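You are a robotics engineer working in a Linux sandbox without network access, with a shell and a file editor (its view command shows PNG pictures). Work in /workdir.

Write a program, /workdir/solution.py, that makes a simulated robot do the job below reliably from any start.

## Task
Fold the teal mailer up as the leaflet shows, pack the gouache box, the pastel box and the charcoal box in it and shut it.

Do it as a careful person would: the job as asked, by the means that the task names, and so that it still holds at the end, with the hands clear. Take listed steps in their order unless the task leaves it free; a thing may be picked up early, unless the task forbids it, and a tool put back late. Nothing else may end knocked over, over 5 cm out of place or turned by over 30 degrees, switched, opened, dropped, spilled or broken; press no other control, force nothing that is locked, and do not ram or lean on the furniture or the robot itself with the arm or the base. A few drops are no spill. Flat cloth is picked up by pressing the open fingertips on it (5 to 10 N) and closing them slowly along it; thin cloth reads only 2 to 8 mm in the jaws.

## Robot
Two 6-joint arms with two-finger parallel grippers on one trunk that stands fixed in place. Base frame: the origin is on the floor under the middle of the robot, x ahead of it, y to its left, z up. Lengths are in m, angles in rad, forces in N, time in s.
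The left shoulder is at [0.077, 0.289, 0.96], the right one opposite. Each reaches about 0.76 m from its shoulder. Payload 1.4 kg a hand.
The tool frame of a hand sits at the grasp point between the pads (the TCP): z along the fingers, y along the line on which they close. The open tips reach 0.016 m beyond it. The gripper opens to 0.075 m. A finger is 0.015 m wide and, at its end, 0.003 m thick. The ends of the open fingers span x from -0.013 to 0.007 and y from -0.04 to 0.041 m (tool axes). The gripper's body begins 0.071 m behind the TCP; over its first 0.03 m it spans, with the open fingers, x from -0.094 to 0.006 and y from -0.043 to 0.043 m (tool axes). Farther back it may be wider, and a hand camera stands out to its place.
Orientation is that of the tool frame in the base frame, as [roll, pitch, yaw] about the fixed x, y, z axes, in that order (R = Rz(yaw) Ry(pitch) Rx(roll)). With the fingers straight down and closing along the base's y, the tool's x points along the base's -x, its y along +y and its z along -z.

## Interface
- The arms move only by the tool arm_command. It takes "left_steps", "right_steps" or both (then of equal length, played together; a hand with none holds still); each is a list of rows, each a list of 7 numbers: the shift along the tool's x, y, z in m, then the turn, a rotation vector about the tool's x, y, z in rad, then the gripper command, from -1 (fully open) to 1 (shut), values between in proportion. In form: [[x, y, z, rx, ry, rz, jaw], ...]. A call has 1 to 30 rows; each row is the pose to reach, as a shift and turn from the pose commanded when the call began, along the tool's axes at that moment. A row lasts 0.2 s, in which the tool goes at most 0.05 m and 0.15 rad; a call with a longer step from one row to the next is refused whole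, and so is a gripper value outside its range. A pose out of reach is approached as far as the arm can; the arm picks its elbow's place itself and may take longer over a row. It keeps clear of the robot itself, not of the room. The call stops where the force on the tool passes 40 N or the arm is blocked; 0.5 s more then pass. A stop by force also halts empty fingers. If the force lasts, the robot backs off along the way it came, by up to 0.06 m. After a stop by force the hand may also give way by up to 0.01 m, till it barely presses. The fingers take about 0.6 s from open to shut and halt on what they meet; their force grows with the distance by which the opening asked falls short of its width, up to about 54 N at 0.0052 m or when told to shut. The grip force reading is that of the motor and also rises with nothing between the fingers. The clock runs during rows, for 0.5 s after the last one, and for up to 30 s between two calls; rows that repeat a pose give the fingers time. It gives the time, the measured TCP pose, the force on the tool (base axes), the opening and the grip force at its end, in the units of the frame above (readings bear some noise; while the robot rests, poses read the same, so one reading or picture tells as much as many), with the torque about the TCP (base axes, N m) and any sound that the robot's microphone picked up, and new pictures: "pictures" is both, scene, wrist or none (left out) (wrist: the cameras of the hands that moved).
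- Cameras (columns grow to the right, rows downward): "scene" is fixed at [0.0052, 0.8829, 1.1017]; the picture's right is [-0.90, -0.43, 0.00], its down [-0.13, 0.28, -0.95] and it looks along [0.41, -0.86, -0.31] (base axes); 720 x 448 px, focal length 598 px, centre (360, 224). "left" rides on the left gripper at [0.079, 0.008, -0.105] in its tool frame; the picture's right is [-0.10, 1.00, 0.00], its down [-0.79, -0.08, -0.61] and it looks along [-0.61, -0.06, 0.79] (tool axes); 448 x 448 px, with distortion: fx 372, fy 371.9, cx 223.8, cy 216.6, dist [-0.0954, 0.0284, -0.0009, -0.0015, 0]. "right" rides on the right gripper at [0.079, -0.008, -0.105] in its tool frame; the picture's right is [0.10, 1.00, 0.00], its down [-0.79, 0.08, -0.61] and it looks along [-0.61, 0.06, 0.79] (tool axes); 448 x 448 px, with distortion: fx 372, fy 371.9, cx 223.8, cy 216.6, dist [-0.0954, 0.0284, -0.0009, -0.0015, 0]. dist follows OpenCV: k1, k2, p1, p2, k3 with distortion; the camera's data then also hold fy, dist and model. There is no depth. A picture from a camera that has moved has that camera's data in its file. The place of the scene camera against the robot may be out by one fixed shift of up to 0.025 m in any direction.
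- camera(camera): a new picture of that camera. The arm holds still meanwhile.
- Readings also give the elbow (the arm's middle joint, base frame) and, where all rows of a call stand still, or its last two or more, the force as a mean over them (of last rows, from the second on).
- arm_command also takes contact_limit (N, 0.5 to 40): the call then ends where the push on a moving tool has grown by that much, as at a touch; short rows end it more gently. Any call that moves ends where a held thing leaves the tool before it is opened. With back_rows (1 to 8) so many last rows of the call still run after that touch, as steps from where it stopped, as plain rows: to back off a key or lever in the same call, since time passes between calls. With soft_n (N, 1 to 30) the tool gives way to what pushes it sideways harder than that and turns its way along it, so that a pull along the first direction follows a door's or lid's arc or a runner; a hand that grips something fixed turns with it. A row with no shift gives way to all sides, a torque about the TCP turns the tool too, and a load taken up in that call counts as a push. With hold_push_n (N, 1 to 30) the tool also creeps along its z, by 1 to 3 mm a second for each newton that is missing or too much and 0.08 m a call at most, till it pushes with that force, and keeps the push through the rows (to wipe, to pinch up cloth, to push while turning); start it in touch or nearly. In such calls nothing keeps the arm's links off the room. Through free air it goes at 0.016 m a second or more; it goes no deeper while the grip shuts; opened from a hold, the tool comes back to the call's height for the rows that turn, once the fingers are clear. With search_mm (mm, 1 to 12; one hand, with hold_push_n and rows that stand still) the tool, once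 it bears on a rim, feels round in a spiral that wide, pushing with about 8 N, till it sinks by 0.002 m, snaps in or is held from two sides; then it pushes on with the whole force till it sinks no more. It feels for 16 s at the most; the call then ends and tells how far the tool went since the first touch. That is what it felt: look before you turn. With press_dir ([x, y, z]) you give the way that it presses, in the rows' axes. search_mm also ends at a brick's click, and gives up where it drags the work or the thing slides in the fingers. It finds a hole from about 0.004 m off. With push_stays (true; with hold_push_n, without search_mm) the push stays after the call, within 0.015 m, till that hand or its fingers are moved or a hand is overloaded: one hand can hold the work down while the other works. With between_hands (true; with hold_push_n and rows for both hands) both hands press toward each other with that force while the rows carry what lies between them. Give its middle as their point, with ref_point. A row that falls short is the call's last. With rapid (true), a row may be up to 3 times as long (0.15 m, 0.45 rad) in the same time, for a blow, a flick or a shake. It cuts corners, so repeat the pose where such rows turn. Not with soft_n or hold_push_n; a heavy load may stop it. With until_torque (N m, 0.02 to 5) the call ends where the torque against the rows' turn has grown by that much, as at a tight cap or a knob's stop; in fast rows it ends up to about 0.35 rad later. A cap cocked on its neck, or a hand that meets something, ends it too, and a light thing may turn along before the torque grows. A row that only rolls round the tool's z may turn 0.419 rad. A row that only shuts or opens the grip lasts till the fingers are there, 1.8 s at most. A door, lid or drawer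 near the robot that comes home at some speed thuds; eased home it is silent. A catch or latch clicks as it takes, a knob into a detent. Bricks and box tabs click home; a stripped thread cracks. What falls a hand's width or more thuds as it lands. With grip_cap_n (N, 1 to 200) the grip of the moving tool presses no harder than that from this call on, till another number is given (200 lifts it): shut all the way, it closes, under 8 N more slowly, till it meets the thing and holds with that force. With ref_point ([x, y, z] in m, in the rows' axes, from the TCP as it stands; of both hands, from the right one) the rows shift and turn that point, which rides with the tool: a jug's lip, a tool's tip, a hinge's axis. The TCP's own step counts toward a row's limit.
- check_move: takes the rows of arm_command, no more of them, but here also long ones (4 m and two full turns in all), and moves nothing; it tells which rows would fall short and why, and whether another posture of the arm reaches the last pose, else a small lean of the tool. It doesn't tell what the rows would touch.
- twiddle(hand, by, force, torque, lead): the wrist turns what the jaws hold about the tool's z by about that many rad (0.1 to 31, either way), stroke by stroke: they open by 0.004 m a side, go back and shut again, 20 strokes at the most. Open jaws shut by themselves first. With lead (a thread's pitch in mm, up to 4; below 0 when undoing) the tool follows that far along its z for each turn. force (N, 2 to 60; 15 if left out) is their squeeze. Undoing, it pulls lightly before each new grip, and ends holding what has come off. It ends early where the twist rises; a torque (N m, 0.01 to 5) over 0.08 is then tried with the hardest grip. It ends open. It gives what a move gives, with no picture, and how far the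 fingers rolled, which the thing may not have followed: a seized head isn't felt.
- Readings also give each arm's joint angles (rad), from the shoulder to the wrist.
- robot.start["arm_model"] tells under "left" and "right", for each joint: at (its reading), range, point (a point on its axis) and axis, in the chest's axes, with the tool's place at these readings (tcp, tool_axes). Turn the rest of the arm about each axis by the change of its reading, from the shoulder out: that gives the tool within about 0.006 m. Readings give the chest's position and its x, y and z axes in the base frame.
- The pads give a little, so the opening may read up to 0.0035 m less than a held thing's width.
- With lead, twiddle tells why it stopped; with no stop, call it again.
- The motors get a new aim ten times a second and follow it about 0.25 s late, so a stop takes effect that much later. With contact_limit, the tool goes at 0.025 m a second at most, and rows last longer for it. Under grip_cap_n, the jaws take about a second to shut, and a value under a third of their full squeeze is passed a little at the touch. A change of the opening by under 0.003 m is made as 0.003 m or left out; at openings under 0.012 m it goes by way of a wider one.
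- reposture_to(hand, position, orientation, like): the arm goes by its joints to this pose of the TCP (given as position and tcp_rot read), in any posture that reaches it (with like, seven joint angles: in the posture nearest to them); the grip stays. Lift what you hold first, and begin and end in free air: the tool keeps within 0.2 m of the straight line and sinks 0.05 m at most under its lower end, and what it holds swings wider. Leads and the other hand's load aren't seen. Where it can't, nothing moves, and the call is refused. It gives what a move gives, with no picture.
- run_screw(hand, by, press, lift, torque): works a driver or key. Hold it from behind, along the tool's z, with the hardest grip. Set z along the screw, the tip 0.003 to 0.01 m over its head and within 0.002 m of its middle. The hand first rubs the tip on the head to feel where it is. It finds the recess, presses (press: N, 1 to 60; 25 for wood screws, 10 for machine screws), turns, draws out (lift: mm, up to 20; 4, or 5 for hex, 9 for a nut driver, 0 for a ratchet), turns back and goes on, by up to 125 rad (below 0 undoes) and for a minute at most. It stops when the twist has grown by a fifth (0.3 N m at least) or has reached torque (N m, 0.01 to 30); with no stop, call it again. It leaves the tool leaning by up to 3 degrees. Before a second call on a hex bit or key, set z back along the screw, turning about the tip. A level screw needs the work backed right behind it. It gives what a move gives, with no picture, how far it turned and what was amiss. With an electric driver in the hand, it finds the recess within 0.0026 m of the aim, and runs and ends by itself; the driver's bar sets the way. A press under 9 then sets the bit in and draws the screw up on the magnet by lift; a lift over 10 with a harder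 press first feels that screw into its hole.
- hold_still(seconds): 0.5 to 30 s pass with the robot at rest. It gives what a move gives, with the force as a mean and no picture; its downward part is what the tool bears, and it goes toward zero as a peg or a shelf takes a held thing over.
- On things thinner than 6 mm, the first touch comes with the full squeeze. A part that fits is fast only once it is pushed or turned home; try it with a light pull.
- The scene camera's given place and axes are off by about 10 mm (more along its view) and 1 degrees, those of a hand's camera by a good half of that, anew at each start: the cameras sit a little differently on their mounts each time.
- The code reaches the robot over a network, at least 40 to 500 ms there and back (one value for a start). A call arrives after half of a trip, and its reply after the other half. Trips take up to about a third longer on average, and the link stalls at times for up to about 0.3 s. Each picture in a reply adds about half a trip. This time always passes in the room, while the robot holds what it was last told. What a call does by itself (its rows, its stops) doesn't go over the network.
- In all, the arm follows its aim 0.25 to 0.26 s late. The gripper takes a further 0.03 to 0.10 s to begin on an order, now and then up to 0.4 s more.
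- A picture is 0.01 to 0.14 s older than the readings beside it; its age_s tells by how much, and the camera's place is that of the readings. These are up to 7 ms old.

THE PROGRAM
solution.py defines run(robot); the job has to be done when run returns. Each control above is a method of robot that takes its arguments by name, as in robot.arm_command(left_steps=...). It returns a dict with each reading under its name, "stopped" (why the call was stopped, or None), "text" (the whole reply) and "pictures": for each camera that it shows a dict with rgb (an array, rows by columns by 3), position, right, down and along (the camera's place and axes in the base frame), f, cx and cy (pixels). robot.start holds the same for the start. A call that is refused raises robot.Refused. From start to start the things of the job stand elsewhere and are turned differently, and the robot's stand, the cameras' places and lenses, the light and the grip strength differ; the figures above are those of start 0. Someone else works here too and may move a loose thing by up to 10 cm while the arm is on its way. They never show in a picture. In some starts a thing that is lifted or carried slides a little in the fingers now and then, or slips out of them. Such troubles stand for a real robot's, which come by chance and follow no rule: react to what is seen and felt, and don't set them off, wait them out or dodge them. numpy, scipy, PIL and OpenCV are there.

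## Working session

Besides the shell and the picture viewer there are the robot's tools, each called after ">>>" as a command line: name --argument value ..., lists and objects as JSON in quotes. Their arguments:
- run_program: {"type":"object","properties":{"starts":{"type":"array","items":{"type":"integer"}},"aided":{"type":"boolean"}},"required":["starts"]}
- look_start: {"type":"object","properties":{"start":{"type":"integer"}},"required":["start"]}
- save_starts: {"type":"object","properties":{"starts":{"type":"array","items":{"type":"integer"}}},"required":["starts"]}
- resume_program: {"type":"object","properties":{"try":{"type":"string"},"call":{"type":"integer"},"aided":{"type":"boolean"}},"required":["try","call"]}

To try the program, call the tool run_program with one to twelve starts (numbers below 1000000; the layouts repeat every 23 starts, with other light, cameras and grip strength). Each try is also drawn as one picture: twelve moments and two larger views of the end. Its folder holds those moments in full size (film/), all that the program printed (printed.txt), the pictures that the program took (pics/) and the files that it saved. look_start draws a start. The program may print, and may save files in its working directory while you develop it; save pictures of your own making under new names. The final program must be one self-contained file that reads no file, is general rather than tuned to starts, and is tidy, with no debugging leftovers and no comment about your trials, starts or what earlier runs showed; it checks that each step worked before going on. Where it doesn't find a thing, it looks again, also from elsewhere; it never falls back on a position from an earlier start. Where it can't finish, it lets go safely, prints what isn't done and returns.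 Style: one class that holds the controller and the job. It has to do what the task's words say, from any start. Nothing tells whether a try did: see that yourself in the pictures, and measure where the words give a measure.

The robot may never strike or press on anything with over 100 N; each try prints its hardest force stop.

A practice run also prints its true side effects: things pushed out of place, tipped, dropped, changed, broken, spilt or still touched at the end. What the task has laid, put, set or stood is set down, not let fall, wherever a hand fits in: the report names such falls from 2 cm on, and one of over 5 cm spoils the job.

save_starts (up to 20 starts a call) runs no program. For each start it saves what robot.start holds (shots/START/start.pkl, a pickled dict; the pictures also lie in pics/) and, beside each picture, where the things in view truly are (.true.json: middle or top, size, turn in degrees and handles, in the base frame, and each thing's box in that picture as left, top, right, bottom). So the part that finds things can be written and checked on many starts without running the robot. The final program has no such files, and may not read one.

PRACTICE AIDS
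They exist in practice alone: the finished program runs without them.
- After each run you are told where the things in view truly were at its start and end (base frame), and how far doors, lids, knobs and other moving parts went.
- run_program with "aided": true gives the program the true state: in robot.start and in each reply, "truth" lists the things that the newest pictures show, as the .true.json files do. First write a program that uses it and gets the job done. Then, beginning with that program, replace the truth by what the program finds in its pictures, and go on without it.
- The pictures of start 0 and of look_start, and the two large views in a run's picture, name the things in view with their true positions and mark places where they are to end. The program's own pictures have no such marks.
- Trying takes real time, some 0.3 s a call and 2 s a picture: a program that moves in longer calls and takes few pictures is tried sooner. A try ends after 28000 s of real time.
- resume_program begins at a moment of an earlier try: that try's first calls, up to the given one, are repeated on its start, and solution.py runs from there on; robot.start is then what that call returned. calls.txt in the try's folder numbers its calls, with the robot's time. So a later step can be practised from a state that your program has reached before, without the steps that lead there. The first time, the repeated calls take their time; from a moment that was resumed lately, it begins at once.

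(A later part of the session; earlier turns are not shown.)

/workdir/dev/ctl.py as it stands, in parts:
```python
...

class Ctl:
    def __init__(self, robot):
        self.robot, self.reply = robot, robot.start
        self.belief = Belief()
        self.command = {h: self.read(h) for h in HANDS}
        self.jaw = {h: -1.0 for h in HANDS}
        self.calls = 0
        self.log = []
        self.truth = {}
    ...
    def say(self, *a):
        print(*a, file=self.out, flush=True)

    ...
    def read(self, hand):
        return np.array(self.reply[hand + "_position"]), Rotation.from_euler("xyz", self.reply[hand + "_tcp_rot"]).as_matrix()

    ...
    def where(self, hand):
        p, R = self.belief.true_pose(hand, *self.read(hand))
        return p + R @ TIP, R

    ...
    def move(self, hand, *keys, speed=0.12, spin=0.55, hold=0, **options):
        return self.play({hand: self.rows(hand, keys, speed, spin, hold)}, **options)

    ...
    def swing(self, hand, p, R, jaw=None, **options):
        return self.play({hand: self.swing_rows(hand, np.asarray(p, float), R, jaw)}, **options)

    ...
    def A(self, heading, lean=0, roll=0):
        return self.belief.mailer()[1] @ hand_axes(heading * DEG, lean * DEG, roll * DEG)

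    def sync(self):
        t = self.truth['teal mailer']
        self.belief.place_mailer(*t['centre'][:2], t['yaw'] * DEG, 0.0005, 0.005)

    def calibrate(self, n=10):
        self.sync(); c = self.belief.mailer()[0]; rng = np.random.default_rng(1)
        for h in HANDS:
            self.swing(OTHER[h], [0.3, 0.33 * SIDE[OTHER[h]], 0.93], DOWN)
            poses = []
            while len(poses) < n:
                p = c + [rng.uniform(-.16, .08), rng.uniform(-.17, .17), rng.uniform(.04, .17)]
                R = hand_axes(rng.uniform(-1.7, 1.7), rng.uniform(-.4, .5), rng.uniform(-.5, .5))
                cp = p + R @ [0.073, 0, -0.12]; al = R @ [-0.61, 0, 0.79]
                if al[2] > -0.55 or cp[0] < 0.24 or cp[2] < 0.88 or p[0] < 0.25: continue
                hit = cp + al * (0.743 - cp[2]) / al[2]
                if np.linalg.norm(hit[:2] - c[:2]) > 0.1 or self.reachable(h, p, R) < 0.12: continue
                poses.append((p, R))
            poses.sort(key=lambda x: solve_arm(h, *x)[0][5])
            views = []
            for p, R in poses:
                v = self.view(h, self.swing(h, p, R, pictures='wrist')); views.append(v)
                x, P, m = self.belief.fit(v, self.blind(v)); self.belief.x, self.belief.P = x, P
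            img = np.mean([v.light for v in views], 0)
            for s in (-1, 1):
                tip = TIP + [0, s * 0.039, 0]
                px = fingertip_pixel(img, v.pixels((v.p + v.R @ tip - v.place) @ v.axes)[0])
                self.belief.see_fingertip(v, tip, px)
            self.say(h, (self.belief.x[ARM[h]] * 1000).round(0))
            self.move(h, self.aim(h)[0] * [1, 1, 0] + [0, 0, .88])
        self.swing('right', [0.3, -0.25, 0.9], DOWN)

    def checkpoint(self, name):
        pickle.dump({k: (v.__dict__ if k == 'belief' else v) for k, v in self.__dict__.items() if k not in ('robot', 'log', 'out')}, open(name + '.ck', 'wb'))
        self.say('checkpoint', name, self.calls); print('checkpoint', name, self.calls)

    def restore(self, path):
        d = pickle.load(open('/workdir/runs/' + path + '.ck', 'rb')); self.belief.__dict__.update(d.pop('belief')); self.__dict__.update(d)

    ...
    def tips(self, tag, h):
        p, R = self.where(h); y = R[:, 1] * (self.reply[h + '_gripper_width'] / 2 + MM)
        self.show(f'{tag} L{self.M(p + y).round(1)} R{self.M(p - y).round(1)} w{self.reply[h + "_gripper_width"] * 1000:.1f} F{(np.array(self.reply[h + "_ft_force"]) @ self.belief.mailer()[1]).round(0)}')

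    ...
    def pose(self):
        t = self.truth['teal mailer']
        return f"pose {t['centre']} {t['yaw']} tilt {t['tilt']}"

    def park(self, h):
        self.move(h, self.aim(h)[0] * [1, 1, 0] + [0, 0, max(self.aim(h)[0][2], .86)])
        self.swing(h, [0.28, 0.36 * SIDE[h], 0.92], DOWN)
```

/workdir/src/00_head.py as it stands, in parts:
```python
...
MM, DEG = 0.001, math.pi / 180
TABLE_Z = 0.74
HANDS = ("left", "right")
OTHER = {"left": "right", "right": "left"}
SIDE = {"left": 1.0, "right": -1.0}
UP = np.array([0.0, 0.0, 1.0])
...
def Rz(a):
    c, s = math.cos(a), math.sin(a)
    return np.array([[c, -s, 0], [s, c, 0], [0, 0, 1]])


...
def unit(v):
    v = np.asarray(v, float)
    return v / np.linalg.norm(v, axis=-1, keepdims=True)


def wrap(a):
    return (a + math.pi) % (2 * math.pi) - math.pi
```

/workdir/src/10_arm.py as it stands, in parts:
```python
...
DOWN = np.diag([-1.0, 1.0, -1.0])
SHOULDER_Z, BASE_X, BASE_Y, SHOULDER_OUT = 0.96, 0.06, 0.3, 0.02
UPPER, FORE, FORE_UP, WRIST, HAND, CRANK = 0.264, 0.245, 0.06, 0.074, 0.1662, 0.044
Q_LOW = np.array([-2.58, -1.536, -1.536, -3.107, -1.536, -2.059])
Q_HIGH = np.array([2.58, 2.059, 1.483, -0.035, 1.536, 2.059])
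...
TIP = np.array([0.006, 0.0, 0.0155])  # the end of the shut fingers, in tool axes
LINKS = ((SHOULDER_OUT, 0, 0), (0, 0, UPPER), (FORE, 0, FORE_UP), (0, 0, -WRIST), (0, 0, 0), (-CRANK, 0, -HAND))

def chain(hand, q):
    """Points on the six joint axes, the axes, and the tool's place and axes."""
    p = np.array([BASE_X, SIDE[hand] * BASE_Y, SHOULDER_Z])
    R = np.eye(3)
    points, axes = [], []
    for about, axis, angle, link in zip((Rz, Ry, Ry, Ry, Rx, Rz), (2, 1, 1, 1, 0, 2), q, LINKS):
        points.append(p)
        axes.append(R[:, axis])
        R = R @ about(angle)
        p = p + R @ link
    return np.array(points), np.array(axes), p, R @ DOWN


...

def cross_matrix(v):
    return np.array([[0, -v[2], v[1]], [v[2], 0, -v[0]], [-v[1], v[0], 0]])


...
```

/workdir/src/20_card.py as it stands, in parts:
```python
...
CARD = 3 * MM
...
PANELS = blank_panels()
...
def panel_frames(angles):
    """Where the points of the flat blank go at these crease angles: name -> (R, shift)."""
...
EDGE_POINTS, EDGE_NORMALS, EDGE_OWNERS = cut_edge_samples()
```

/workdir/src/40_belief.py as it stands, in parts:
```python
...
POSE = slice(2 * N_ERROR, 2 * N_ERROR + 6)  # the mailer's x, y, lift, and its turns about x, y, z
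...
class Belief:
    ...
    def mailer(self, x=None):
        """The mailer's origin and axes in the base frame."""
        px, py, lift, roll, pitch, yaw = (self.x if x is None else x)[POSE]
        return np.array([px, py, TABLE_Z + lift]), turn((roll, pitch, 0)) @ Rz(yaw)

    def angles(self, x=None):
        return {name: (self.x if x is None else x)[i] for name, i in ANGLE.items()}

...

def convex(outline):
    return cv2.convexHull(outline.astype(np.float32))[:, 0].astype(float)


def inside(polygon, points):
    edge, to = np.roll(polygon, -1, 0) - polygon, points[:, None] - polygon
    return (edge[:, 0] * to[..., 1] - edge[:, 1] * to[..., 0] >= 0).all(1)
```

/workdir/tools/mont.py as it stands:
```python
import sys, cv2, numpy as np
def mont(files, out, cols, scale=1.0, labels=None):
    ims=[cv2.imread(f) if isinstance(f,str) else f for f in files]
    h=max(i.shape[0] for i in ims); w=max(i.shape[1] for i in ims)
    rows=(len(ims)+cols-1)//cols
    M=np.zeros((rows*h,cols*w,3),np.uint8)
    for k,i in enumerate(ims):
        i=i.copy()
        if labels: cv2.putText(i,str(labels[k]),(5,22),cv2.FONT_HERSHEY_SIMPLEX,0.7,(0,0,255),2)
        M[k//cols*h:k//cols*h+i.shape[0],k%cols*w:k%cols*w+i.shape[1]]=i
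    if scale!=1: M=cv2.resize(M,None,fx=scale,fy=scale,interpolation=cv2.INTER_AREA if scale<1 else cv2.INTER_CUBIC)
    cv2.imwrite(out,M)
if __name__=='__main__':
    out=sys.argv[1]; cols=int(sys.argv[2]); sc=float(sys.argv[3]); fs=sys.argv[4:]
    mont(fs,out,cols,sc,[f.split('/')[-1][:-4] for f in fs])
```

```bash
cd /workdir
cat tools/top.py tools/lay.py tools/lib2.py; python3 tools/top.py; ls view
```

```text
import sys,pickle,cv2,numpy as np
sys.path.insert(0,'tools'); from lib2 import *
tiles=[]; S=200
Y,X=np.meshgrid((140-np.arange(280))/S,(200-np.arange(210))/S); P=np.stack([X,Y,X*0+.74],-1)
for n in range(23):
    st=pickle.load(open(f'shots/{n}/start.pkl','rb')); im=np.zeros((210,280,3),np.uint8)
    for cam in ('scene','right','left'):
        p=st['pictures'][cam]; L=(P-p['position'])@np.array([p['right'],p['down'],p['along']]).T
        x,y=L[...,0]/L[...,2],L[...,1]/L[...,2]; r=x*x+y*y; g=1+(-.0954*r+.0284*r*r if cam!='scene' else 0)
        u,v=(x*g*p['f']+p['cx']).astype(np.float32),(y*g*p['f']+p['cy']).astype(np.float32); rgb=np.asarray(p['rgb'])
        ok=(L[...,2]>0)&(u>0)&(v>0)&(u<rgb.shape[1]-1)&(v<rgb.shape[0]-1)
        w=cv2.remap(rgb,u,v,cv2.INTER_LINEAR); ok&=w.astype(int).sum(2)>im.astype(int).sum(2)*.8
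        im[ok]=w[ok]
    for s in(-1,1): cv2.circle(im,(int(140-.3*s*S),int(200-.06*S)),4,(0,0,255),-1)
    cv2.circle(im,(140,int(200-.38*S)),3,(255,0,0),-1)
    cv2.putText(im,str(n),(2,14),0,.5,(255,0,0),2); cv2.rectangle(im,(0,0),(279,209),(200,0,200)); tiles.append(im)
tiles+=[tiles[0]*0]*2
cv2.imwrite('view/a.png',np.vstack([np.hstack(tiles[i:i+5]) for i in range(0,25,5)])[...,::-1])
import sys,json,glob,cv2,numpy as np
sys.path.insert(0,'tools'); from lib2 import *
tiles=[]
for n in range(23):
    T={}
    for f in glob.glob(f'shots/{n}/pics/*.true.json'):
        for t in json.load(open(f))['things']: T[t['name']]=t
    im=np.full((210,280,3),255,np.uint8); S=200
    px=lambda p:np.int32(np.c_[140-np.asarray(p)[:,1]*S,200-np.asarray(p)[:,0]*S])
    for name,t in T.items():
        if name.startswith('teal mailer ') or 'size' not in t or 'centre' not in t: continue
        c=np.array(t['centre'][:2]); R=Rz(t.get('yaw',0)*DEG)[:2,:2]
        if name=='teal mailer':
            for P in PANELS.values(): cv2.polylines(im,[px(c+P[3]@R.T)],True,(140,140,0))
        else:
            q=np.array([[1,1],[1,-1],[-1,-1],[-1,1]])*np.array(t['size'][:2])/2
            cv2.polylines(im,[px(c+q@R.T)],True,(0,0,255) if name.endswith(' box') else (0,0,0))
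            if name=='leaflet':
                a=R@[1,0]; b=R@[0,1]
                for d in (-0.474,0.126): cv2.polylines(im,[px([c+b*d-a*2,c+b*d+a*2])],False,(150,150,150))
    cv2.polylines(im,[px([[0.17,-.45],[0.17,.45]])],False,(255,0,0))
    for s in(-1,1): cv2.circle(im,tuple(map(int,px([[.06,.3*s]])[0])),4,(255,0,0),-1)
    cv2.putText(im,str(n),(2,14),0,.5,(0,0,0)); cv2.rectangle(im,(0,0),(279,209),(200,200,200))
    m=T.get('teal mailer',{}); l=T.get('leaflet',{})
    print(n,m.get('centre',[0,0])[:2],m.get('yaw'),'|',l.get('centre',[0,0])[:2],l.get('yaw'))
    tiles.append(im)
tiles+=[tiles[0]*0]*2
cv2.imwrite('view/a.png',np.vstack([np.hstack(tiles[i:i+5]) for i in range(0,25,5)]))
import os; os.environ['OMP_NUM_THREADS']='1'; os.environ['OPENBLAS_NUM_THREADS']='1'
import glob, sys, pickle, json
sys.path.insert(0,'/workdir/tools')
for f in sorted(glob.glob('/workdir/src/*.py')): exec(compile(open(f).read(),f,'exec'))
np.set_printoptions(precision=4, suppress=True, linewidth=170)
from mont import mont
def truth(r): return {t['name'].replace('teal mailer ',''):t for t in r['truth']}
a.png
b.png
```

View /workdir/view/a.png

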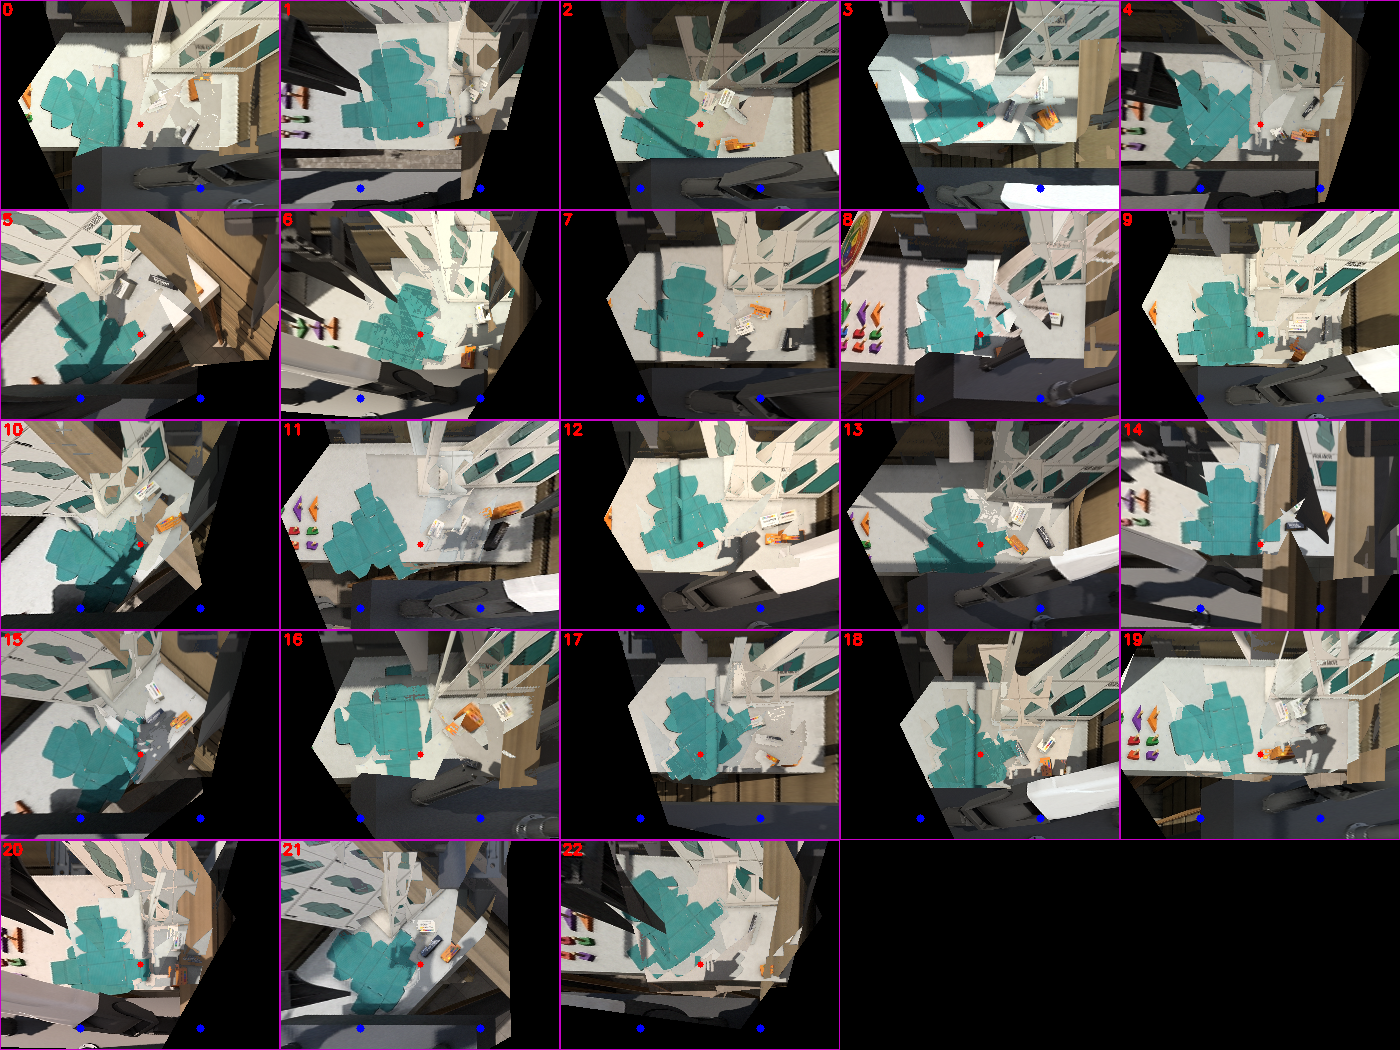

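```bash
cd /workdir && python3 - <<'F'
s=open('src/10_arm.py').read()
a=s.index('def chain'); b=s.index('def cross_matrix')
new='''def about(axis, angle):
    """Rotation matrices about the x, y or z axis (0, 1, 2), for an array of angles."""
    R = np.zeros(np.shape(angle) + (3, 3))
    i, j = (axis + 1) % 3, (axis + 2) % 3
    R[..., axis, axis], R[..., i, i], R[..., j, i] = 1, np.cos(angle), np.sin(angle)
    R[..., j, j], R[..., i, j] = R[..., i, i], -R[..., j, i]
    return R


def chain(hand, q):
    """Points on the six joint axes, the axes, and the tool's place and axes."""
    p, R = np.zeros(q.shape[:-1] + (3,)) + (BASE_X, SIDE[hand] * BASE_Y, SHOULDER_Z), np.eye(3)
    points, axes = [], []
    for k, axis in enumerate((2, 1, 1, 1, 0, 2)):
        R = R @ about(axis, q[..., k])
        points.append(p)
        axes.append(R[..., axis])
        p = p + R @ LINKS[k]
    return np.stack(points, -2), np.stack(axes, -2), p, R @ DOWN


def solve_arm(hand, p, R):
    """Joint angles for tool poses, and the least room that is left in their ranges."""
    w = p - CRANK * R[..., 0] - HAND * R[..., 2] - (BASE_X, SIDE[hand] * BASE_Y, SHOULDER_Z)
    q0 = np.arctan2(w[..., 1], w[..., 0])
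    M = about(2, -q0) @ R @ DOWN
    pitch = np.arctan2(M[..., 0, 2], M[..., 2, 2])
    x = np.hypot(w[..., 0], w[..., 1]) - SHOULDER_OUT + WRIST * np.sin(pitch)
    z = w[..., 2] + WRIST * np.cos(pitch)
    fore, d = math.hypot(FORE, FORE_UP), np.hypot(x, z)
    bend = np.arccos(np.clip((d * d - UPPER ** 2 - fore ** 2) / (2 * UPPER * fore), -1, 1))
    q1 = np.arctan2(x, z) - np.arctan2(fore * np.sin(bend), UPPER + fore * np.cos(bend))
    q2 = bend - math.atan2(FORE, FORE_UP)
    q = np.stack([q0, q1, q2, pitch - q1 - q2, np.arcsin(np.clip(-M[..., 1, 2], -1, 1)),
                  np.arctan2(M[..., 1, 0], M[..., 1, 1])], -1)
    return q, np.minimum(np.minimum(q - Q_LOW, Q_HIGH - q).min(-1), (UPPER + fore - d) * 10)


def hand_axes(heading, lean=0.0, roll=0.0):
    """Fingers down, the hand's bulk toward `heading`; then tips leaning toward it, and toward its left (degrees)."""
    return about(2, np.radians(heading)) @ about(1, -np.radians(lean)) @ about(0, np.radians(roll)) @ DOWN


def hand_balls():
    """Balls that fill a shut hand (tool axes), their radii, and the side to which each moves as it opens."""
    balls = []
    for z, thick, heel, count in ((14.5, 3, -6, 3), (8, 4, -11, 4), (0, 5, -17, 5), (-10, 7.5, -25, 5), (-20, 10, -32, 5),
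                                  (-32, 15, -43, 4), (-45, 21, -58, 4), (-60, 27, -82, 5)):
        balls += [(x, s * thick / 2, z, thick / 2, s) for x in np.linspace(heel, 7 - thick / 2, count) for s in (-1, 1)]
    balls += [(x, y, -75, 11, 0) for x in (-80, -56, -32, -7) for y in (-34, -12, 12, 34)]
    balls += [(-44, 0, z, 31, 0) for z in (-108, -136, -165)]
    balls += [(5, 0, -100, 11, 0), (28, 0, -106, 9, 0), (50, 0, -110, 9, 0), (76, 0, -110, 21, 0)]
    balls = np.array(balls)
    return balls[:, :3] * MM, balls[:, 3] * MM, balls[:, 4:] * (0, 0.5, 0)


BALLS, BALL_RADII, BALL_TRAVEL = hand_balls()
ARM_BALLS = ((4, 5, 0, 0.033), (3, 4, 0, 0.037), (3, 4, 0.5, 0.037), (2, 3, 0.8, 0.042), (2, 3, 0.6, 0.045),
             (2, 3, 0.4, 0.05), (2, 3, 0.2, 0.05), (2, 3, 0, 0.05))  # between which joints, how far along, radius
BODY_RADII = np.r_[BALL_RADII, 0.031, 0.031, [ball[3] for ball in ARM_BALLS]]


def body_balls(hand, q, opening):
    """Centres of the balls that fill a hand, its wrist and its forearm."""
    points, axes, p, R = chain(hand, q)
    local = BALLS + BALL_TRAVEL * np.asarray(opening)[..., None, None]
    arm = [points[..., 4, :] - back * axes[..., 4, :] for back in (0.04, 0.07)]
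    arm += [points[..., a, :] * (1 - share) + points[..., b, :] * share for a, b, share, _ in ARM_BALLS]
    return np.concatenate([p[..., None, :] + local @ np.swapaxes(R, -1, -2), np.stack(arm, -2)], -2)


'''
open('src/10_arm.py','w').write(s[:a]+new+s[b:])
s=open('dev/ctl.py').read()
s=s[s.index('class Ctl'):].replace('hand_axes(heading * DEG, lean * DEG, roll * DEG)','hand_axes(heading, lean, roll)').replace('hand_axes(rng.uniform(-1.7, 1.7), rng.uniform(-.4, .5), rng.uniform(-.5, .5))','hand_axes(rng.uniform(-1.7, 1.7) / DEG, rng.uniform(-.4, .5) / DEG, rng.uniform(-.5, .5) / DEG)')
open('dev/ctl.py','w').write(s)
F
cat >> src/20_card.py <<'F'


def convex(outline):
    return cv2.convexHull(outline.astype(np.float32))[:, 0].astype(float)


def borders(polygon):
    """Outward normals and offsets of the sides of a convex polygon."""
    normals = unit((np.roll(polygon, -1, 0) - polygon)[:, ::-1] * (1, -1))
    return normals, (normals * polygon).sum(1)


BORDERS = {name: borders(convex(panel[3])) for name, panel in PANELS.items()}


def panel_gap(name, points):
    """How far points, given in a panel's flat axes, are from it."""
    normals, offsets = BORDERS[name]
    beside, off = (points[..., :2] @ normals.T - offsets).max(-1), np.abs(points[..., 2] - CARD / 2) - CARD / 2
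    return np.hypot(np.maximum(beside, 0), np.maximum(off, 0)) + np.minimum(np.maximum(beside, off), 0)
F
python3 - <<'F'
s=open('/workdir/src/40_belief.py').read()
a=s.index('def convex'); b=s.index('def inside')
open('/workdir/src/40_belief.py','w').write(s[:a]+s[b:])
F
cat > tools/draw.py <<'F'
import sys; sys.path.insert(0,'tools'); from lib2 import *
import pickle
def overlay(run, idx, out='view/a.png'):
    log=pickle.load(open(f'runs/{run}/log.pkl','rb'))
st=pickle.load(open(f'shots/{sys.argv[1]}/start.pkl','rb'))
p=st['pictures']['scene']; im=cv2.resize(np.asarray(p['rgb']),None,fx=2,fy=2)
for h in HANDS:
    P=np.array(st[h+'_position']); R=Rotation.from_euler('xyz',st[h+'_tcp_rot']).as_matrix()
    q,_=solve_arm(h,P,R); B=body_balls(h,q,.075)
    L=(B-p['position'])@np.array([p['right'],p['down'],p['along']]).T
    for l,r in zip(L,BODY_RADII):
        cv2.circle(im,(int(2*(l[0]/l[2]*p['f']+p['cx'])),int(2*(l[1]/l[2]*p['f']+p['cy']))),int(2*r/l[2]*p['f']),(255,0,0),1)
cv2.imwrite('view/a.png',im[:,300:,::-1])
F
python3 tools/draw.py 0
```

```text
(no output)
```

View /workdir/view/a.png

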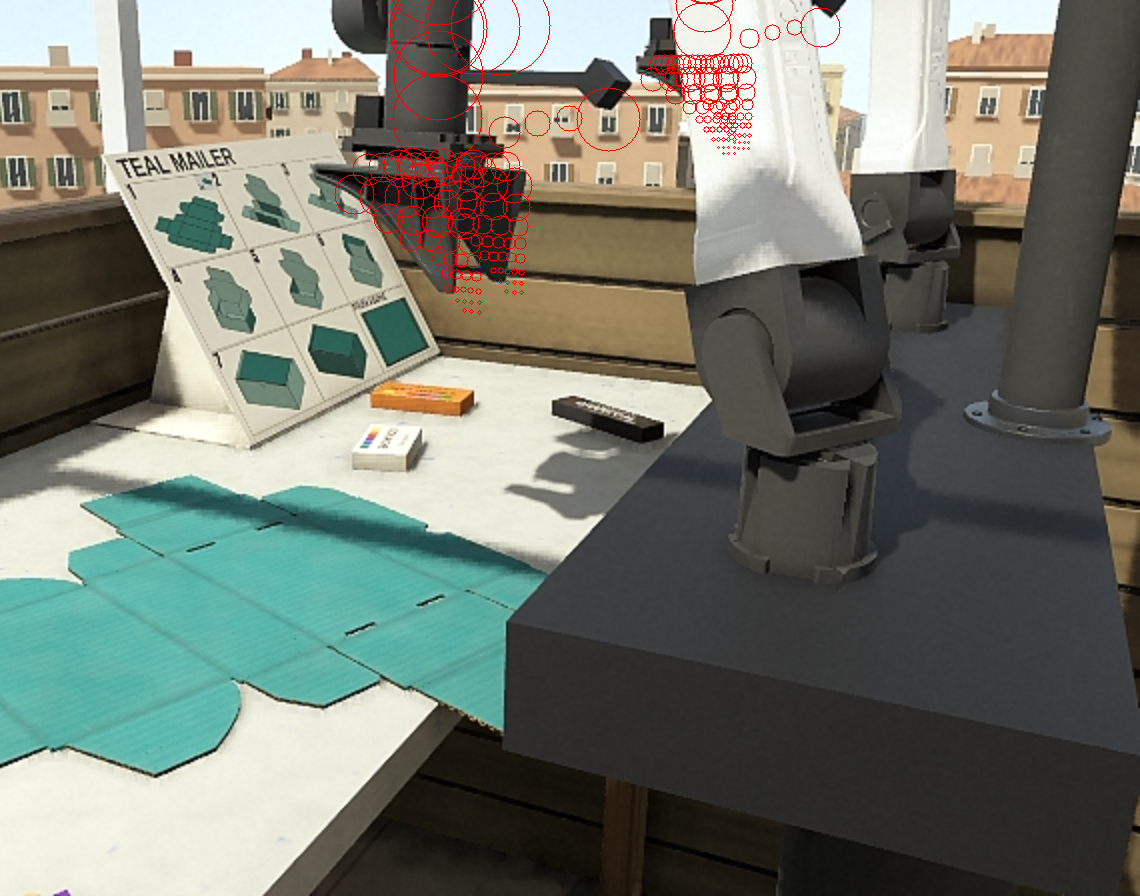

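```bash
cd /workdir && cat > tools/design.py <<'F'
import sys; sys.path.insert(0,'/workdir/tools'); from lib2 import *
np.set_printoptions(precision=1)
def key(finger, uvz, A, w):
    R = hand_axes(*A) if np.ndim(A)==1 else A
    return np.array(uvz,float)*MM - finger*R[:,1]*(w/2+1)*MM - R@TIP, R, w*MM
def arc(name, flat, angles):
    R,t = panel_frames({k:v*DEG for k,v in angles.items()})[name]
    return (R@(np.array(flat,float)*MM)+t)/MM
def balls(k):
    p,R,w=k; return p+(BALLS+BALL_TRAVEL*w)@R.T
def card_gap(k, angles, skip=(), zmax=-5):
    """least gap (mm) of the hand (without its tips) to panels and table"""
    B=balls(k); best=(((B[:,2]-BALL_RADII)[BALLS[:,2]<zmax*MM]).min(),'table')
    for n,(R,t) in panel_frames({a:v*DEG for a,v in angles.items()}).items():
        g=panel_gap(n,(B-t)@R)-BALL_RADII
        if n in skip: g=g[BALLS[:,2]<zmax*MM]
        best=min(best,(g.min(),n))
    return round(best[0]/MM,1),best[1]
def world(k,x,y,yaw):
    Q=about(2,np.radians(yaw)); o=np.stack(np.broadcast_arrays(x,y,TABLE_Z),-1)
    return o+Q@k[0], Q@k[1]
def platform(B):
    d=np.stack([B[...,0]-.157, np.abs(B[...,2]-.847)-.047],-1)
    return (np.linalg.norm(np.maximum(d,0),axis=-1)+np.minimum(d.max(-1),0)-BODY_RADII)[...,:-3].min(-1)
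def room(hand,keys,x,y,yaw):
    """joint margin (rad), with the platform's gap counted as 0.1 rad at 25 mm"""
    m=9
    for k in keys:
        q,mm=solve_arm(hand,*world(k,x,y,yaw))
        m=np.minimum(m,np.minimum(mm,(platform(body_balls(hand,q,k[2]))-.015)*10))
    return m
def between(kl,kr,x,y,yaw):
    B=[body_balls(h,solve_arm(h,*world(k,x,y,yaw))[0],k[2]) for h,k in (('left',kl),('right',kr))]
    return (np.linalg.norm(B[0][:,None]-B[1],axis=-1)-BODY_RADII[:,None]-BODY_RADII).min()/MM
XS,YS=np.arange(.30,.501,.02),np.arange(.22,-.061,-.04)
def chart(fn,yaws):
    X,Y=np.meshgrid(XS,YS,indexing='ij'); M=[fn(X,Y,X*0+a) for a in yaws]
    print('     '+' '.join(f'{a:<8}' for a in yaws), ' (y .22..-.06)')
    for i in range(len(XS))[::-1]:
        print(f'{XS[i]:.2f} '+' '.join(''.join('.' if v<.03 else '-' if v<.1 else str(min(9,int(v*10))) for v in m[i]) for m in M))
F
cat > tools/d1.py <<'F'
from design import *
A=[key(1,(-70,-54,z),(0,2,r),w) for z,r,w in ((30,3,75),(-26,3,75),(-26,-13,68))]
yaws=range(-100,31,15)
print('A left'); chart(lambda x,y,a:room('left',A,x,y,a),yaws)
for f,ori in ((-1,(0,0,50)),(1,(180,0,-50)),(1,(210,0,-50))):
    B=[key(f,(70,-140,z),ori,75) for z in (30,-3)]+[key(f,arc('front',(70,-112,-1),{'front':t}),ori,75) for t in (15,60,110)]
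    print('B right',ori,between(A[2],B[2],.4,.07,-45),between(A[0],B[4],.4,.07,-45)); chart(lambda x,y,a:room('right',B,x,y,a),yaws)
F
python3 tools/d1.py
```

```text
A left
     -100     -85      -70      -55      -40      -25      -10      5        20        (y .22..-.06)
0.50 4565543- 6666553- 7776653- 7777652- 8877641. 876641.. 76531... 6531.... 42-.....
0.48 45665542 77766542 77776642 88877641 9887652. 887652.. 77652... 6642.... 542-....
0.46 45666553 77776653 88877663 98888753 9988763- 8877641. 876541.. 76541... 6541....
0.44 45677654 66777665 66778765 77888764 77777651 7777652. 877652.. 77653... 6653-...
0.42 45566665 44556665 44556666 55666665 55555553 5555553. 666653-. 876541.. 76542...
0.40 33344555 22334455 23344455 33444444 33333333 33333331 4444442. 666652.. 77653-..
0.38 11122334 -1112233 -1122333 12222222 11111111 11111111 2222222. 444444-. 776642..
0.36 ...-1112 ....-111 ...--111 .------- ........ ........ -------- 2222222. 555553-.
0.34 .......- ........ ........ ........ ........ ........ ........ -------. 3333331.
0.32 ........ ........ ........ ........ ........ ........ ........ ........ 1111111.
0.30 ........ ........ ........ ........ ........ ........ ........ ........ ........
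B right (0, 0, 50) 45.648954917180376 -21.62791944808946
     -100     -85      -70      -55      -40      -25      -10      5        20        (y .22..-.06)
0.50 ........ .....-11 -1123433 44556655 56778898 -2457877 ....-122 ........ ........
0.48 ........ ........ -1123322 34455555 66778888 24678877 ..-12344 ........ ........
0.46 ........ ........ .-122111 34455444 66677777 36898877 .-234566 ........ ........
0.44 ........ ........ .----... 33454333 56676666 57998877 .2356766 ....-11- ........
0.42 ........ ........ ........ 33333222 56665555 78898877 13577766 ...-2332 ........
0.40 ........ ........ ........ 2221111- 55655445 78888877 35777766 ..124554 ........
0.38 ........ ........ ........ 1--..... 55544334 78877777 47877766 .1346665 ........
0.36 ........ ........ ........ ........ 33333332 77776667 68887766 -2466666 ....-11-
0.34 ........ ........ ........ ........ 1111111- 55555555 89887766 24676666 ...12332
0.32 ........ ........ ........ ........ ........ 33333333 99887766 36776666 ..134443
0.30 ........ ........ ........ ........ ........ 11111111 77777766 57776666 .1356554
B right (180, 0, -50) 10.473667600441583 -21.063327762580283
     -100     -85      -70      -55      -40      -25      -10      5        20        (y .22..-.06)
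0.50 ..1111-- 1211111- 43333322 66655432 443221-. 11-..... ........ ........ ........
0.48 ........ --...... 2211111- 54443333 443321-. 21-..... ........ ........ ........
0.46 ........ ........ -....... 33322111 444321-. 211..... ........ ........ ........
0.44 ........ ........ ........ 1111--.. 544322-. 211-.... ........ ........ ........
0.42 ........ ........ ........ ........ 3332221. 221-.... ........ ........ ........
0.40 ........ ........ ........ ........ 22111--. 2211.... ........ ........ ........
0.38 ........ ........ ........ ........ --...... 3221-... ........ ........ ........
0.36 ........ ........ ........ ........ ........ 3321-... -....... ........ ........
0.34 ........ ........ ........ ........ ........ 2111-... -....... ........ ........
0.32 ........ ........ ........ ........ ........ -....... 1-...... ........ ........
0.30 ........ ........ ........ ........ ........ ........ 1-...... ........ ........
B right (210, 0, -50) 3.163537014719442 -18.60483002523594
     -100     -85      -70      -55      -40      -25      -10      5        20        (y .22..-.06)
0.50 -....... 211111-- 44433211 2211.... ........ ........ ........ ........ ........
0.48 ........ ........ 32222111 2211-... ........ ........ ........ ........ ........
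0.46 ........ ........ 111--... 3221-... ........ ........ ........ ........ ........
0.44 ........ ........ ........ 32211... -....... ........ ........ ........ ........
0.42 ........ ........ ........ 2111-... -....... ........ ........ ........ ........
0.40 ........ ........ ........ --...... 1-...... ........ ........ ........ ........
0.38 ........ ........ ........ ........ 1-...... ........ ........ ........ ........
0.36 ........ ........ ........ ........ 11-..... ........ ........ ........ ........
0.34 ........ ........ ........ ........ -....... ........ ........ ........ ........
0.32 ........ ........ ........ ........ ........ ........ ........ ........ ........
0.30 ........ ........ ........ ........ ........ ........ ........ ........ ........
```

```bash
cd /workdir && cat > dev/push.py <<'F'
from scipy.optimize import linprog

def push_options():
    """Places on the flat blank's rim to push at: point, way that it goes, the blank's twist about its origin per metre."""
    middle, gyration, options = np.array([0, 0.052]), 0.14, []
    for p, n in zip(EDGE_POINTS[::4], EDGE_NORMALS[::4]):
        if min(panel_gap(name, p + 0.02 * n) for name in PANELS) < 0.018:
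            continue
        for slant in (-0.3, 0, 0.3):
            f, r = -(Rz(slant) @ n)[:2], p[:2] - middle
            spin = (r[0] * f[1] - r[1] * f[0]) / gyration ** 2
            way = f + spin * np.array([-r[1], r[0]])
            options.append([*p[:2], *n[:2], *np.r_[f + spin * np.array([middle[1], -middle[0]]), spin] / np.linalg.norm(way)])
    return np.array(options)

PUSHES = push_options()

def carried(twist, s, p):
    """Where a point of the blank gets to after s of a constant twist."""
    a = twist[2] * s + 1e-9
    c, d = math.sin(a) / a, (1 - math.cos(a)) / a
    return Rz(a) @ p + s * np.array([c * twist[0] - d * twist[1], d * twist[0] + c * twist[1], 0])

def push_to(c, x, y, yaw):
    for _ in range(8):
        c.sync(); o, M = c.belief.mailer()
        dyaw = wrap(yaw * DEG - c.belief.x[POSE][5]); d = Rz(-dyaw / 2) @ M.T @ (np.array([x, y, TABLE_Z]) - o)
        c.say('push', c.pose())
        if np.linalg.norm(d) < .015 and abs(dyaw) < .08: break
        plans = []
        for k, (u, v, nu, nv, *tw) in enumerate(PUSHES):
            p, n = np.array([u, v, 0]), np.array([nu, nv, 0])
            path = np.array([o + M @ (p + .016 * n)] + [o + M @ carried(tw, s, p + .004 * n) for s in np.arange(0, .121, .02)])
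            best = None
            for h in HANDS:
                az = math.degrees(math.atan2(path[3, 1] - .3 * SIDE[h], path[3, 0] - BASE_X))
                for lean in (2, 25):
                    R = hand_axes(az, lean)
                    if lean > 5 and unit(path[3] - path[1]) @ Rz(az * DEG)[:, 0] > .3: continue
                    q, m = solve_arm(h, np.r_[path[:1] + .04 * UP, path] - R @ TIP, R)
                    m = np.minimum(m, (platform(body_balls(h, q, 0.)) - .015) * 10)
                    ok = int(np.cumprod(m > .12).sum())
                    if ok >= 5 and (best is None or ok > best[0]): best = (ok, h, R)
            if best: plans.append((k, path[0], (best[0] - 3) * .02, *best[1:]))
        T = PUSHES[[p[0] for p in plans], 4:].T * [[1], [1], [.17]]
        res = linprog(np.r_[np.ones(len(plans)), np.full(6, 4.)], A_eq=np.c_[T, np.eye(3), -np.eye(3)], b_eq=[*d[:2], dyaw * .17])
        i = int(res.x[:-6].argmax()); k, start, most, h, R = plans[i]; s = min(res.x[i], most)
        u, v, nu, nv, *tw = PUSHES[k]; p = np.array([u + .004 * nu, v + .004 * nv, -.006])
        c.say('   ', h, (PUSHES[k, :4] * 1000).round(), round(s, 3), res.x[res.x > 1e-3], len(plans))
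        c.park(OTHER[h]); c.swing(h, start + .04 * UP, R, jaw=.97); c.move(h, start + .01 * UP); c.move(h, start - .006 * UP, speed=.03)
        c.move(h, *[o + M @ carried(tw, t, p) for t in np.linspace(0, s + .008, 2 + int(s / .015))], speed=.08)
        c.move(h, c.where(h)[0] + .05 * UP)

def platform(B):
    d = np.stack([B[..., 0] - .157, np.abs(B[..., 2] - .847) - .047], -1)
    return (np.linalg.norm(np.maximum(d, 0), axis=-1) + np.minimum(d.max(-1), 0) - BODY_RADII)[..., :-3].min(-1)

def arc(name, flat, **angles):
    R, t = panel_frames({k.replace('_', ' '): v * DEG for k, v in angles.items()})[name]
    return (R @ (np.array(flat, float) * MM) + t) / MM
F
cat > dev/e17.py <<'F'
def exp(c):
    c.restore('006_start1/cal')
    push_to(c, .41, .10, -30)
    c.sync(); c.park('left'); c.park('right')
    c.checkpoint('a')
    K = lambda z, tilt, w, jaw=None, v=-54: c.key(1, (-50, v, z), (0, 2, -tilt), w, jaw)
    B = lambda uvz, roll=50: c.key(-1, uvz, (0, 0, roll), 75)
    h, b = 'left', 'right'
    c.swing(b, *B((80, -150, 40))); c.move(b, B((80, -145, 10))); c.move(b, B((80, -140, -3)), speed=.03); c.tips('B', b)
    c.swing(h, *K(40, -2.8, 75))
    c.move(h, K(10, -2.8, 75), hold=1)
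    c.move(h, K(-26, -2.8, 75), speed=0.03, hold=1); c.tips('press', h)
    c.move(h, K(-26, -1.5, 69, 1, v=-52), hold=2, grip_cap_n=10); c.tips(f'grip g{c.reply[h + "_grasp_force"]}', h)
    c.move(h, K(-26, 11, 69, 1, v=-52), spin=0.3); c.tips(f'lift g{c.reply[h + "_grasp_force"]}', h)
    c.move(b, B((80, -108, -2)), speed=.05); c.tips('under', b)
    c.move(b, B((80, -106, 8)), speed=.05); c.tips('up', b)
    c.move(h, K(-26, 5, 75), grip_cap_n=200); c.tips('open', h)
    c.move(h, K(30, 0, 75)); c.tips('off', h)
    H = lambda z: c.key(1, (-50, 25, z), (15, 5, 0), 3)
    c.move(h, H(30)); c.move(h, H(10), hold=2); c.move(h, H(-26), speed=.03); c.tips('hold', h)
    for t in (20, 40, 60, 80, 100, 112):
        c.move(b, B(arc('front', (80, -108, -2), front=t)), speed=.06); c.tips(f't{t}', b)
    c.move(b, B(arc('front', (80, -108, -10), front=75))); c.tips('back', b)
    c.checkpoint('b')
F
./mk dev/push.py dev/e17.py
```

```text
(no output)
```

>>> resume_program --try "006_start1" --call 27 --aided true

```text
start 1: the program ran to its end; ended at 183 s after 82 calls; force stops 1, the hardest at 40 N; side effects: gift box is still touched; picture: runs/023_start1/film.png
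truly, at the start (base frame, m): teal mailer middle [0.419, 0.068, 0.741], turned -85.0 degrees; gouache box middle [0.509, -0.245, 0.748], turned -118.0 degrees; teal mailer inside top [0.423, 0.069, 0.743], turned -85.0 degrees; pastel box middle [0.284, -0.202, 0.748], turned 100.0 degrees; charcoal box middle [0.386, -0.265, 0.748], turned -82.0 degrees; teal mailer front wall middle [0.328, 0.06, 0.741], turned to 0.0 degrees (shut 90.0, open 0.0); teal mailer right inner wall middle [0.439, -0.136, 0.741], turned to 0.0 degrees (shut 90.0, open 0.0); teal mailer right front ear middle [0.34, -0.061, 0.741], turned to -0.0 degrees (shut 90.0, open 0.0); teal mailer right wall top middle [0.435, -0.1, 0.741], turned to 0.0 degrees (shut 90.0, open 0.0); teal mailer left front ear middle [0.317, 0.18, 0.741], turned to -0.0 degrees (shut 90.0, open 0.0); teal mailer right outer wall middle [0.432, -0.063, 0.741], turned to -0.0 degrees (shut 90.0, open 0.0); teal mailer left outer wall middle [0.407, 0.2, 0.741], turned to -0.0 degrees (shut 90.0, open 0.0); teal mailer right back ear middle [0.522, -0.044, 0.741], turned to 0.0 degrees (shut 90.0, open 0.0); teal mailer left wall top middle [0.404, 0.236, 0.741], turned to 0.0 degrees (shut 90.0, open 0.0); teal mailer back wall middle [0.512, 0.077, 0.741], turned to -0.0 degrees (shut 90.0, open 0.0); leaflet middle [0.694, -0.328, 0.873], turned -90.0 degrees
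truly, at the end (base frame, m): teal mailer middle [0.42, 0.055, 0.741], turned -40.0 degrees; gouache box middle [0.509, -0.245, 0.748], turned -118.0 degrees; pastel box middle [0.284, -0.202, 0.748], turned 100.0 degrees; charcoal box middle [0.386, -0.265, 0.748], turned -82.0 degrees; teal mailer back wall middle [0.48, 0.126, 0.741], turned to -0.0 degrees (shut 90.0, open 0.0); teal mailer right front ear middle [0.454, -0.093, 0.742], turned to 0.0 degrees (shut 90.0, open 0.0); teal mailer left outer wall middle [0.32, 0.141, 0.742], turned to 0.0 degrees (shut 90.0, open 0.0); teal mailer left back ear middle [0.387, 0.203, 0.742], turned to 0.0 degrees (shut 90.0, open 0.0); teal mailer front wall middle [0.361, -0.015, 0.742], turned to 0.1 degrees (shut 90.0, open 0.0); teal mailer right outer wall middle [0.521, -0.03, 0.742], turned to 0.0 degrees (shut 90.0, open 0.0); teal mailer left wall top middle [0.292, 0.165, 0.742], turned to -0.1 degrees (shut 90.0, open 0.0); teal mailer left front ear middle [0.269, 0.064, 0.742], turned to 0.0 degrees (shut 90.0, open 0.0); teal mailer right wall top middle [0.549, -0.054, 0.742], turned to 0.0 degrees (shut 90.0, open 0.0); teal mailer right inner wall middle [0.577, -0.077, 0.742], turned to 0.0 degrees (shut 90.0, open 0.0); teal mailer left inner wall middle [0.264, 0.188, 0.742], turned to 0.1 degrees (shut 90.0, open 0.0); teal mailer lid middle [0.539, 0.195, 0.741], turned to 0.0 degrees (shut 90.0, open 0.0)
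truly, parts that move: teal mailer front wall turns from 90 (shut) to 0 (open) degrees: 0 at the start, 0 to 13 on the way, 0.1 at the end; teal mailer right inner wall turns from 90 (shut) to 0 (open) degrees: 0 at the start, 0 to 0.1 on the way, 0 at the end; teal mailer right front ear turns from 90 (shut) to 0 (open) degrees: -0 at the start, -0 to -0 on the way, 0 at the end; teal mailer right wall top turns from 90 (shut) to 0 (open) degrees: 0 at the start, -0.1 to 0.1 on the way, 0 at the end; teal mailer left front ear turns from 90 (shut) to 0 (open) degrees: -0 at the start, -0 to 0.1 on the way, 0 at the end; teal mailer right outer wall turns from 90 (shut) to 0 (open) degrees: -0 at the start, -0.1 to 0.1 on the way, 0 at the end; teal mailer left outer wall turns from 90 (shut) to 0 (open) degrees: -0 at the start, -0 to 0.1 on the way, 0 at the end; teal mailer right back ear turns from 90 (shut) to 0 (open) degrees: 0 at the start, 0 to 0.1 on the way, 0.1 at the end
checkpoint a 87
checkpoint b 109
```

```bash
cd /workdir && cat $(ls -d runs/* | tail -1)/log.txt
```

```text
push pose [0.419, 0.068, 0.741] -85.0 tilt 0
    left [-186.   55.  -31. 1000.] 0.12 [0.147 0.121 0.06 ] 134
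push pose [0.38, 0.043, 0.742] -65.0 tilt 0
    right [  194.   -55.    31. -1000.] 0.1 [0.024 0.156 0.036] 114
push pose [0.408, 0.056, 0.742] -54.0 tilt 0
    right [ 144. -111.  489. -872.] 0.077 [0.048 0.039 0.077] 120
push pose [0.425, 0.067, 0.742] -48.0 tilt 0
    left [-186.   55.  -31. 1000.] 0.048 [0.048 0.043 0.04 ] 114
push pose [0.417, 0.051, 0.742] -41.0 tilt 0
    right [ 144. -111.  489. -872.] 0.04 [0.005 0.041 0.049] 110
push pose [0.417, 0.051, 0.742] -41.0 tilt 0
    right [ 144. -111.  489. -872.] 0.04 [0.005 0.041 0.049] 110
push pose [0.417, 0.051, 0.742] -41.0 tilt 0
    right [ 144. -111.  489. -872.] 0.04 [0.005 0.041 0.049] 110
push pose [0.417, 0.051, 0.742] -41.0 tilt 0
    right [ 144. -111.  489. -872.] 0.04 [0.005 0.041 0.049] 110
checkpoint a 87
B L[ 80.  -92.1  58.9] R[  79.9 -141.5   -0.2] w75.0 F[ 1. -3.  5.] #90 t154 | box[0. 0. 2.] 0 tilt0 
press L[-48.3 -55.9   2.6] R[ -48.4 -132.6   -0.2] w74.7 F[ 1.  1. 12.] #93 t161 | box[0. 0. 2.] 0 tilt0 
grip g7.2 L[-48.2 -56.6   2.2] R[ -48.2 -127.4    0.2] w68.8 F[-0. -2. 12.] #94 t162 | box[-0. -1.  2.] 0 tilt0 
lift g7.5 L[-47.9 -60.5   2.3] R[ -47.9 -125.1   15.3] w63.9 F[-0. -2. 12.] #95 t164 | box[ 1. -1.  1.] 1 tilt0 fw=13
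STOP 96 stopped in row 4 (right hand): the force on the tool passed its limit at 40 N (the readings are from after the stop); the commanded pose is now the measured one []
under L[ 85.7 -81.8  58.3] R[  82.4 -132.8    0.7] w75.0 F[ 1. -1.  0.] #96 t166 | box[0. 0. 1.] 0 tilt0 
up L[ 79.4 -56.3  67. ] R[  79.5 -105.8    8.1] w75.0 F[ 1. -1.  3.] #97 t168 | box[-1.  1.  2.] 1 tilt0 
open L[-47.4 -61.2   4.4] R[ -47.3 -137.8   12.4] w75.0 F[ 6.  0. -1.] #98 t169 | box[-0.  5.  2.] 1 tilt0 
off L[-49.  -58.8  54.5] R[ -48.5 -135.8   55.1] w75.0 F[ 5.  0. -3.] #99 t170 | box[-0.  5.  2.] 1 tilt0 
hold L[-46.7  18.4   4.2] R[-45.6  14.5   4.3] w2.1 F[-0. -0.  1.] #102 t175 | box[-0.  5.  2.] 1 tilt0 
t20 L[ 79.9 -56.8  70.5] R[  79.8 -106.5   11.7] w75.0 F[ 0.  1. -3.] #103 t176 | box[-0.  5.  1.] 1 tilt0 
t40 L[ 78.5 -50.   85.8] R[ 78.7 -99.7  27.1] w75.0 F[ 0. -0. -2.] #104 t177 | box[-0.  5.  1.] 1 tilt0 
t60 L[ 79.  -38.1  96.8] R[ 79.1 -88.   38.2] w75.0 F[-0. -2.  2.] #105 t178 | box[-0.  5.  1.] 1 tilt0 
t80 L[ 79.1 -21.1 107.7] R[ 79.7 -70.6  48.7] w75.0 F[-1. -3.  0.] #106 t180 | box[-0.  5.  1.] 1 tilt0 
t100 L[ 80.6  -4.8 109.5] R[ 80.9 -54.2  50.4] w75.0 F[-3. -5.  4.] #107 t181 | box[-0.  5.  1.] 1 tilt0 
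t112 L[ 79.1   5.6 107.4] R[ 79.5 -43.8  48.4] w75.0 F[-1. -3.  1.] #108 t182 | box[-0.  5.  1.] 1 tilt0 
back L[ 78.1 -32.7 102.2] R[ 77.9 -82.7  43.7] w75.0 F[ 2.  5. -3.] #109 t183 | box[-0.  5.  1.] 1 tilt0 
checkpoint b 109
```

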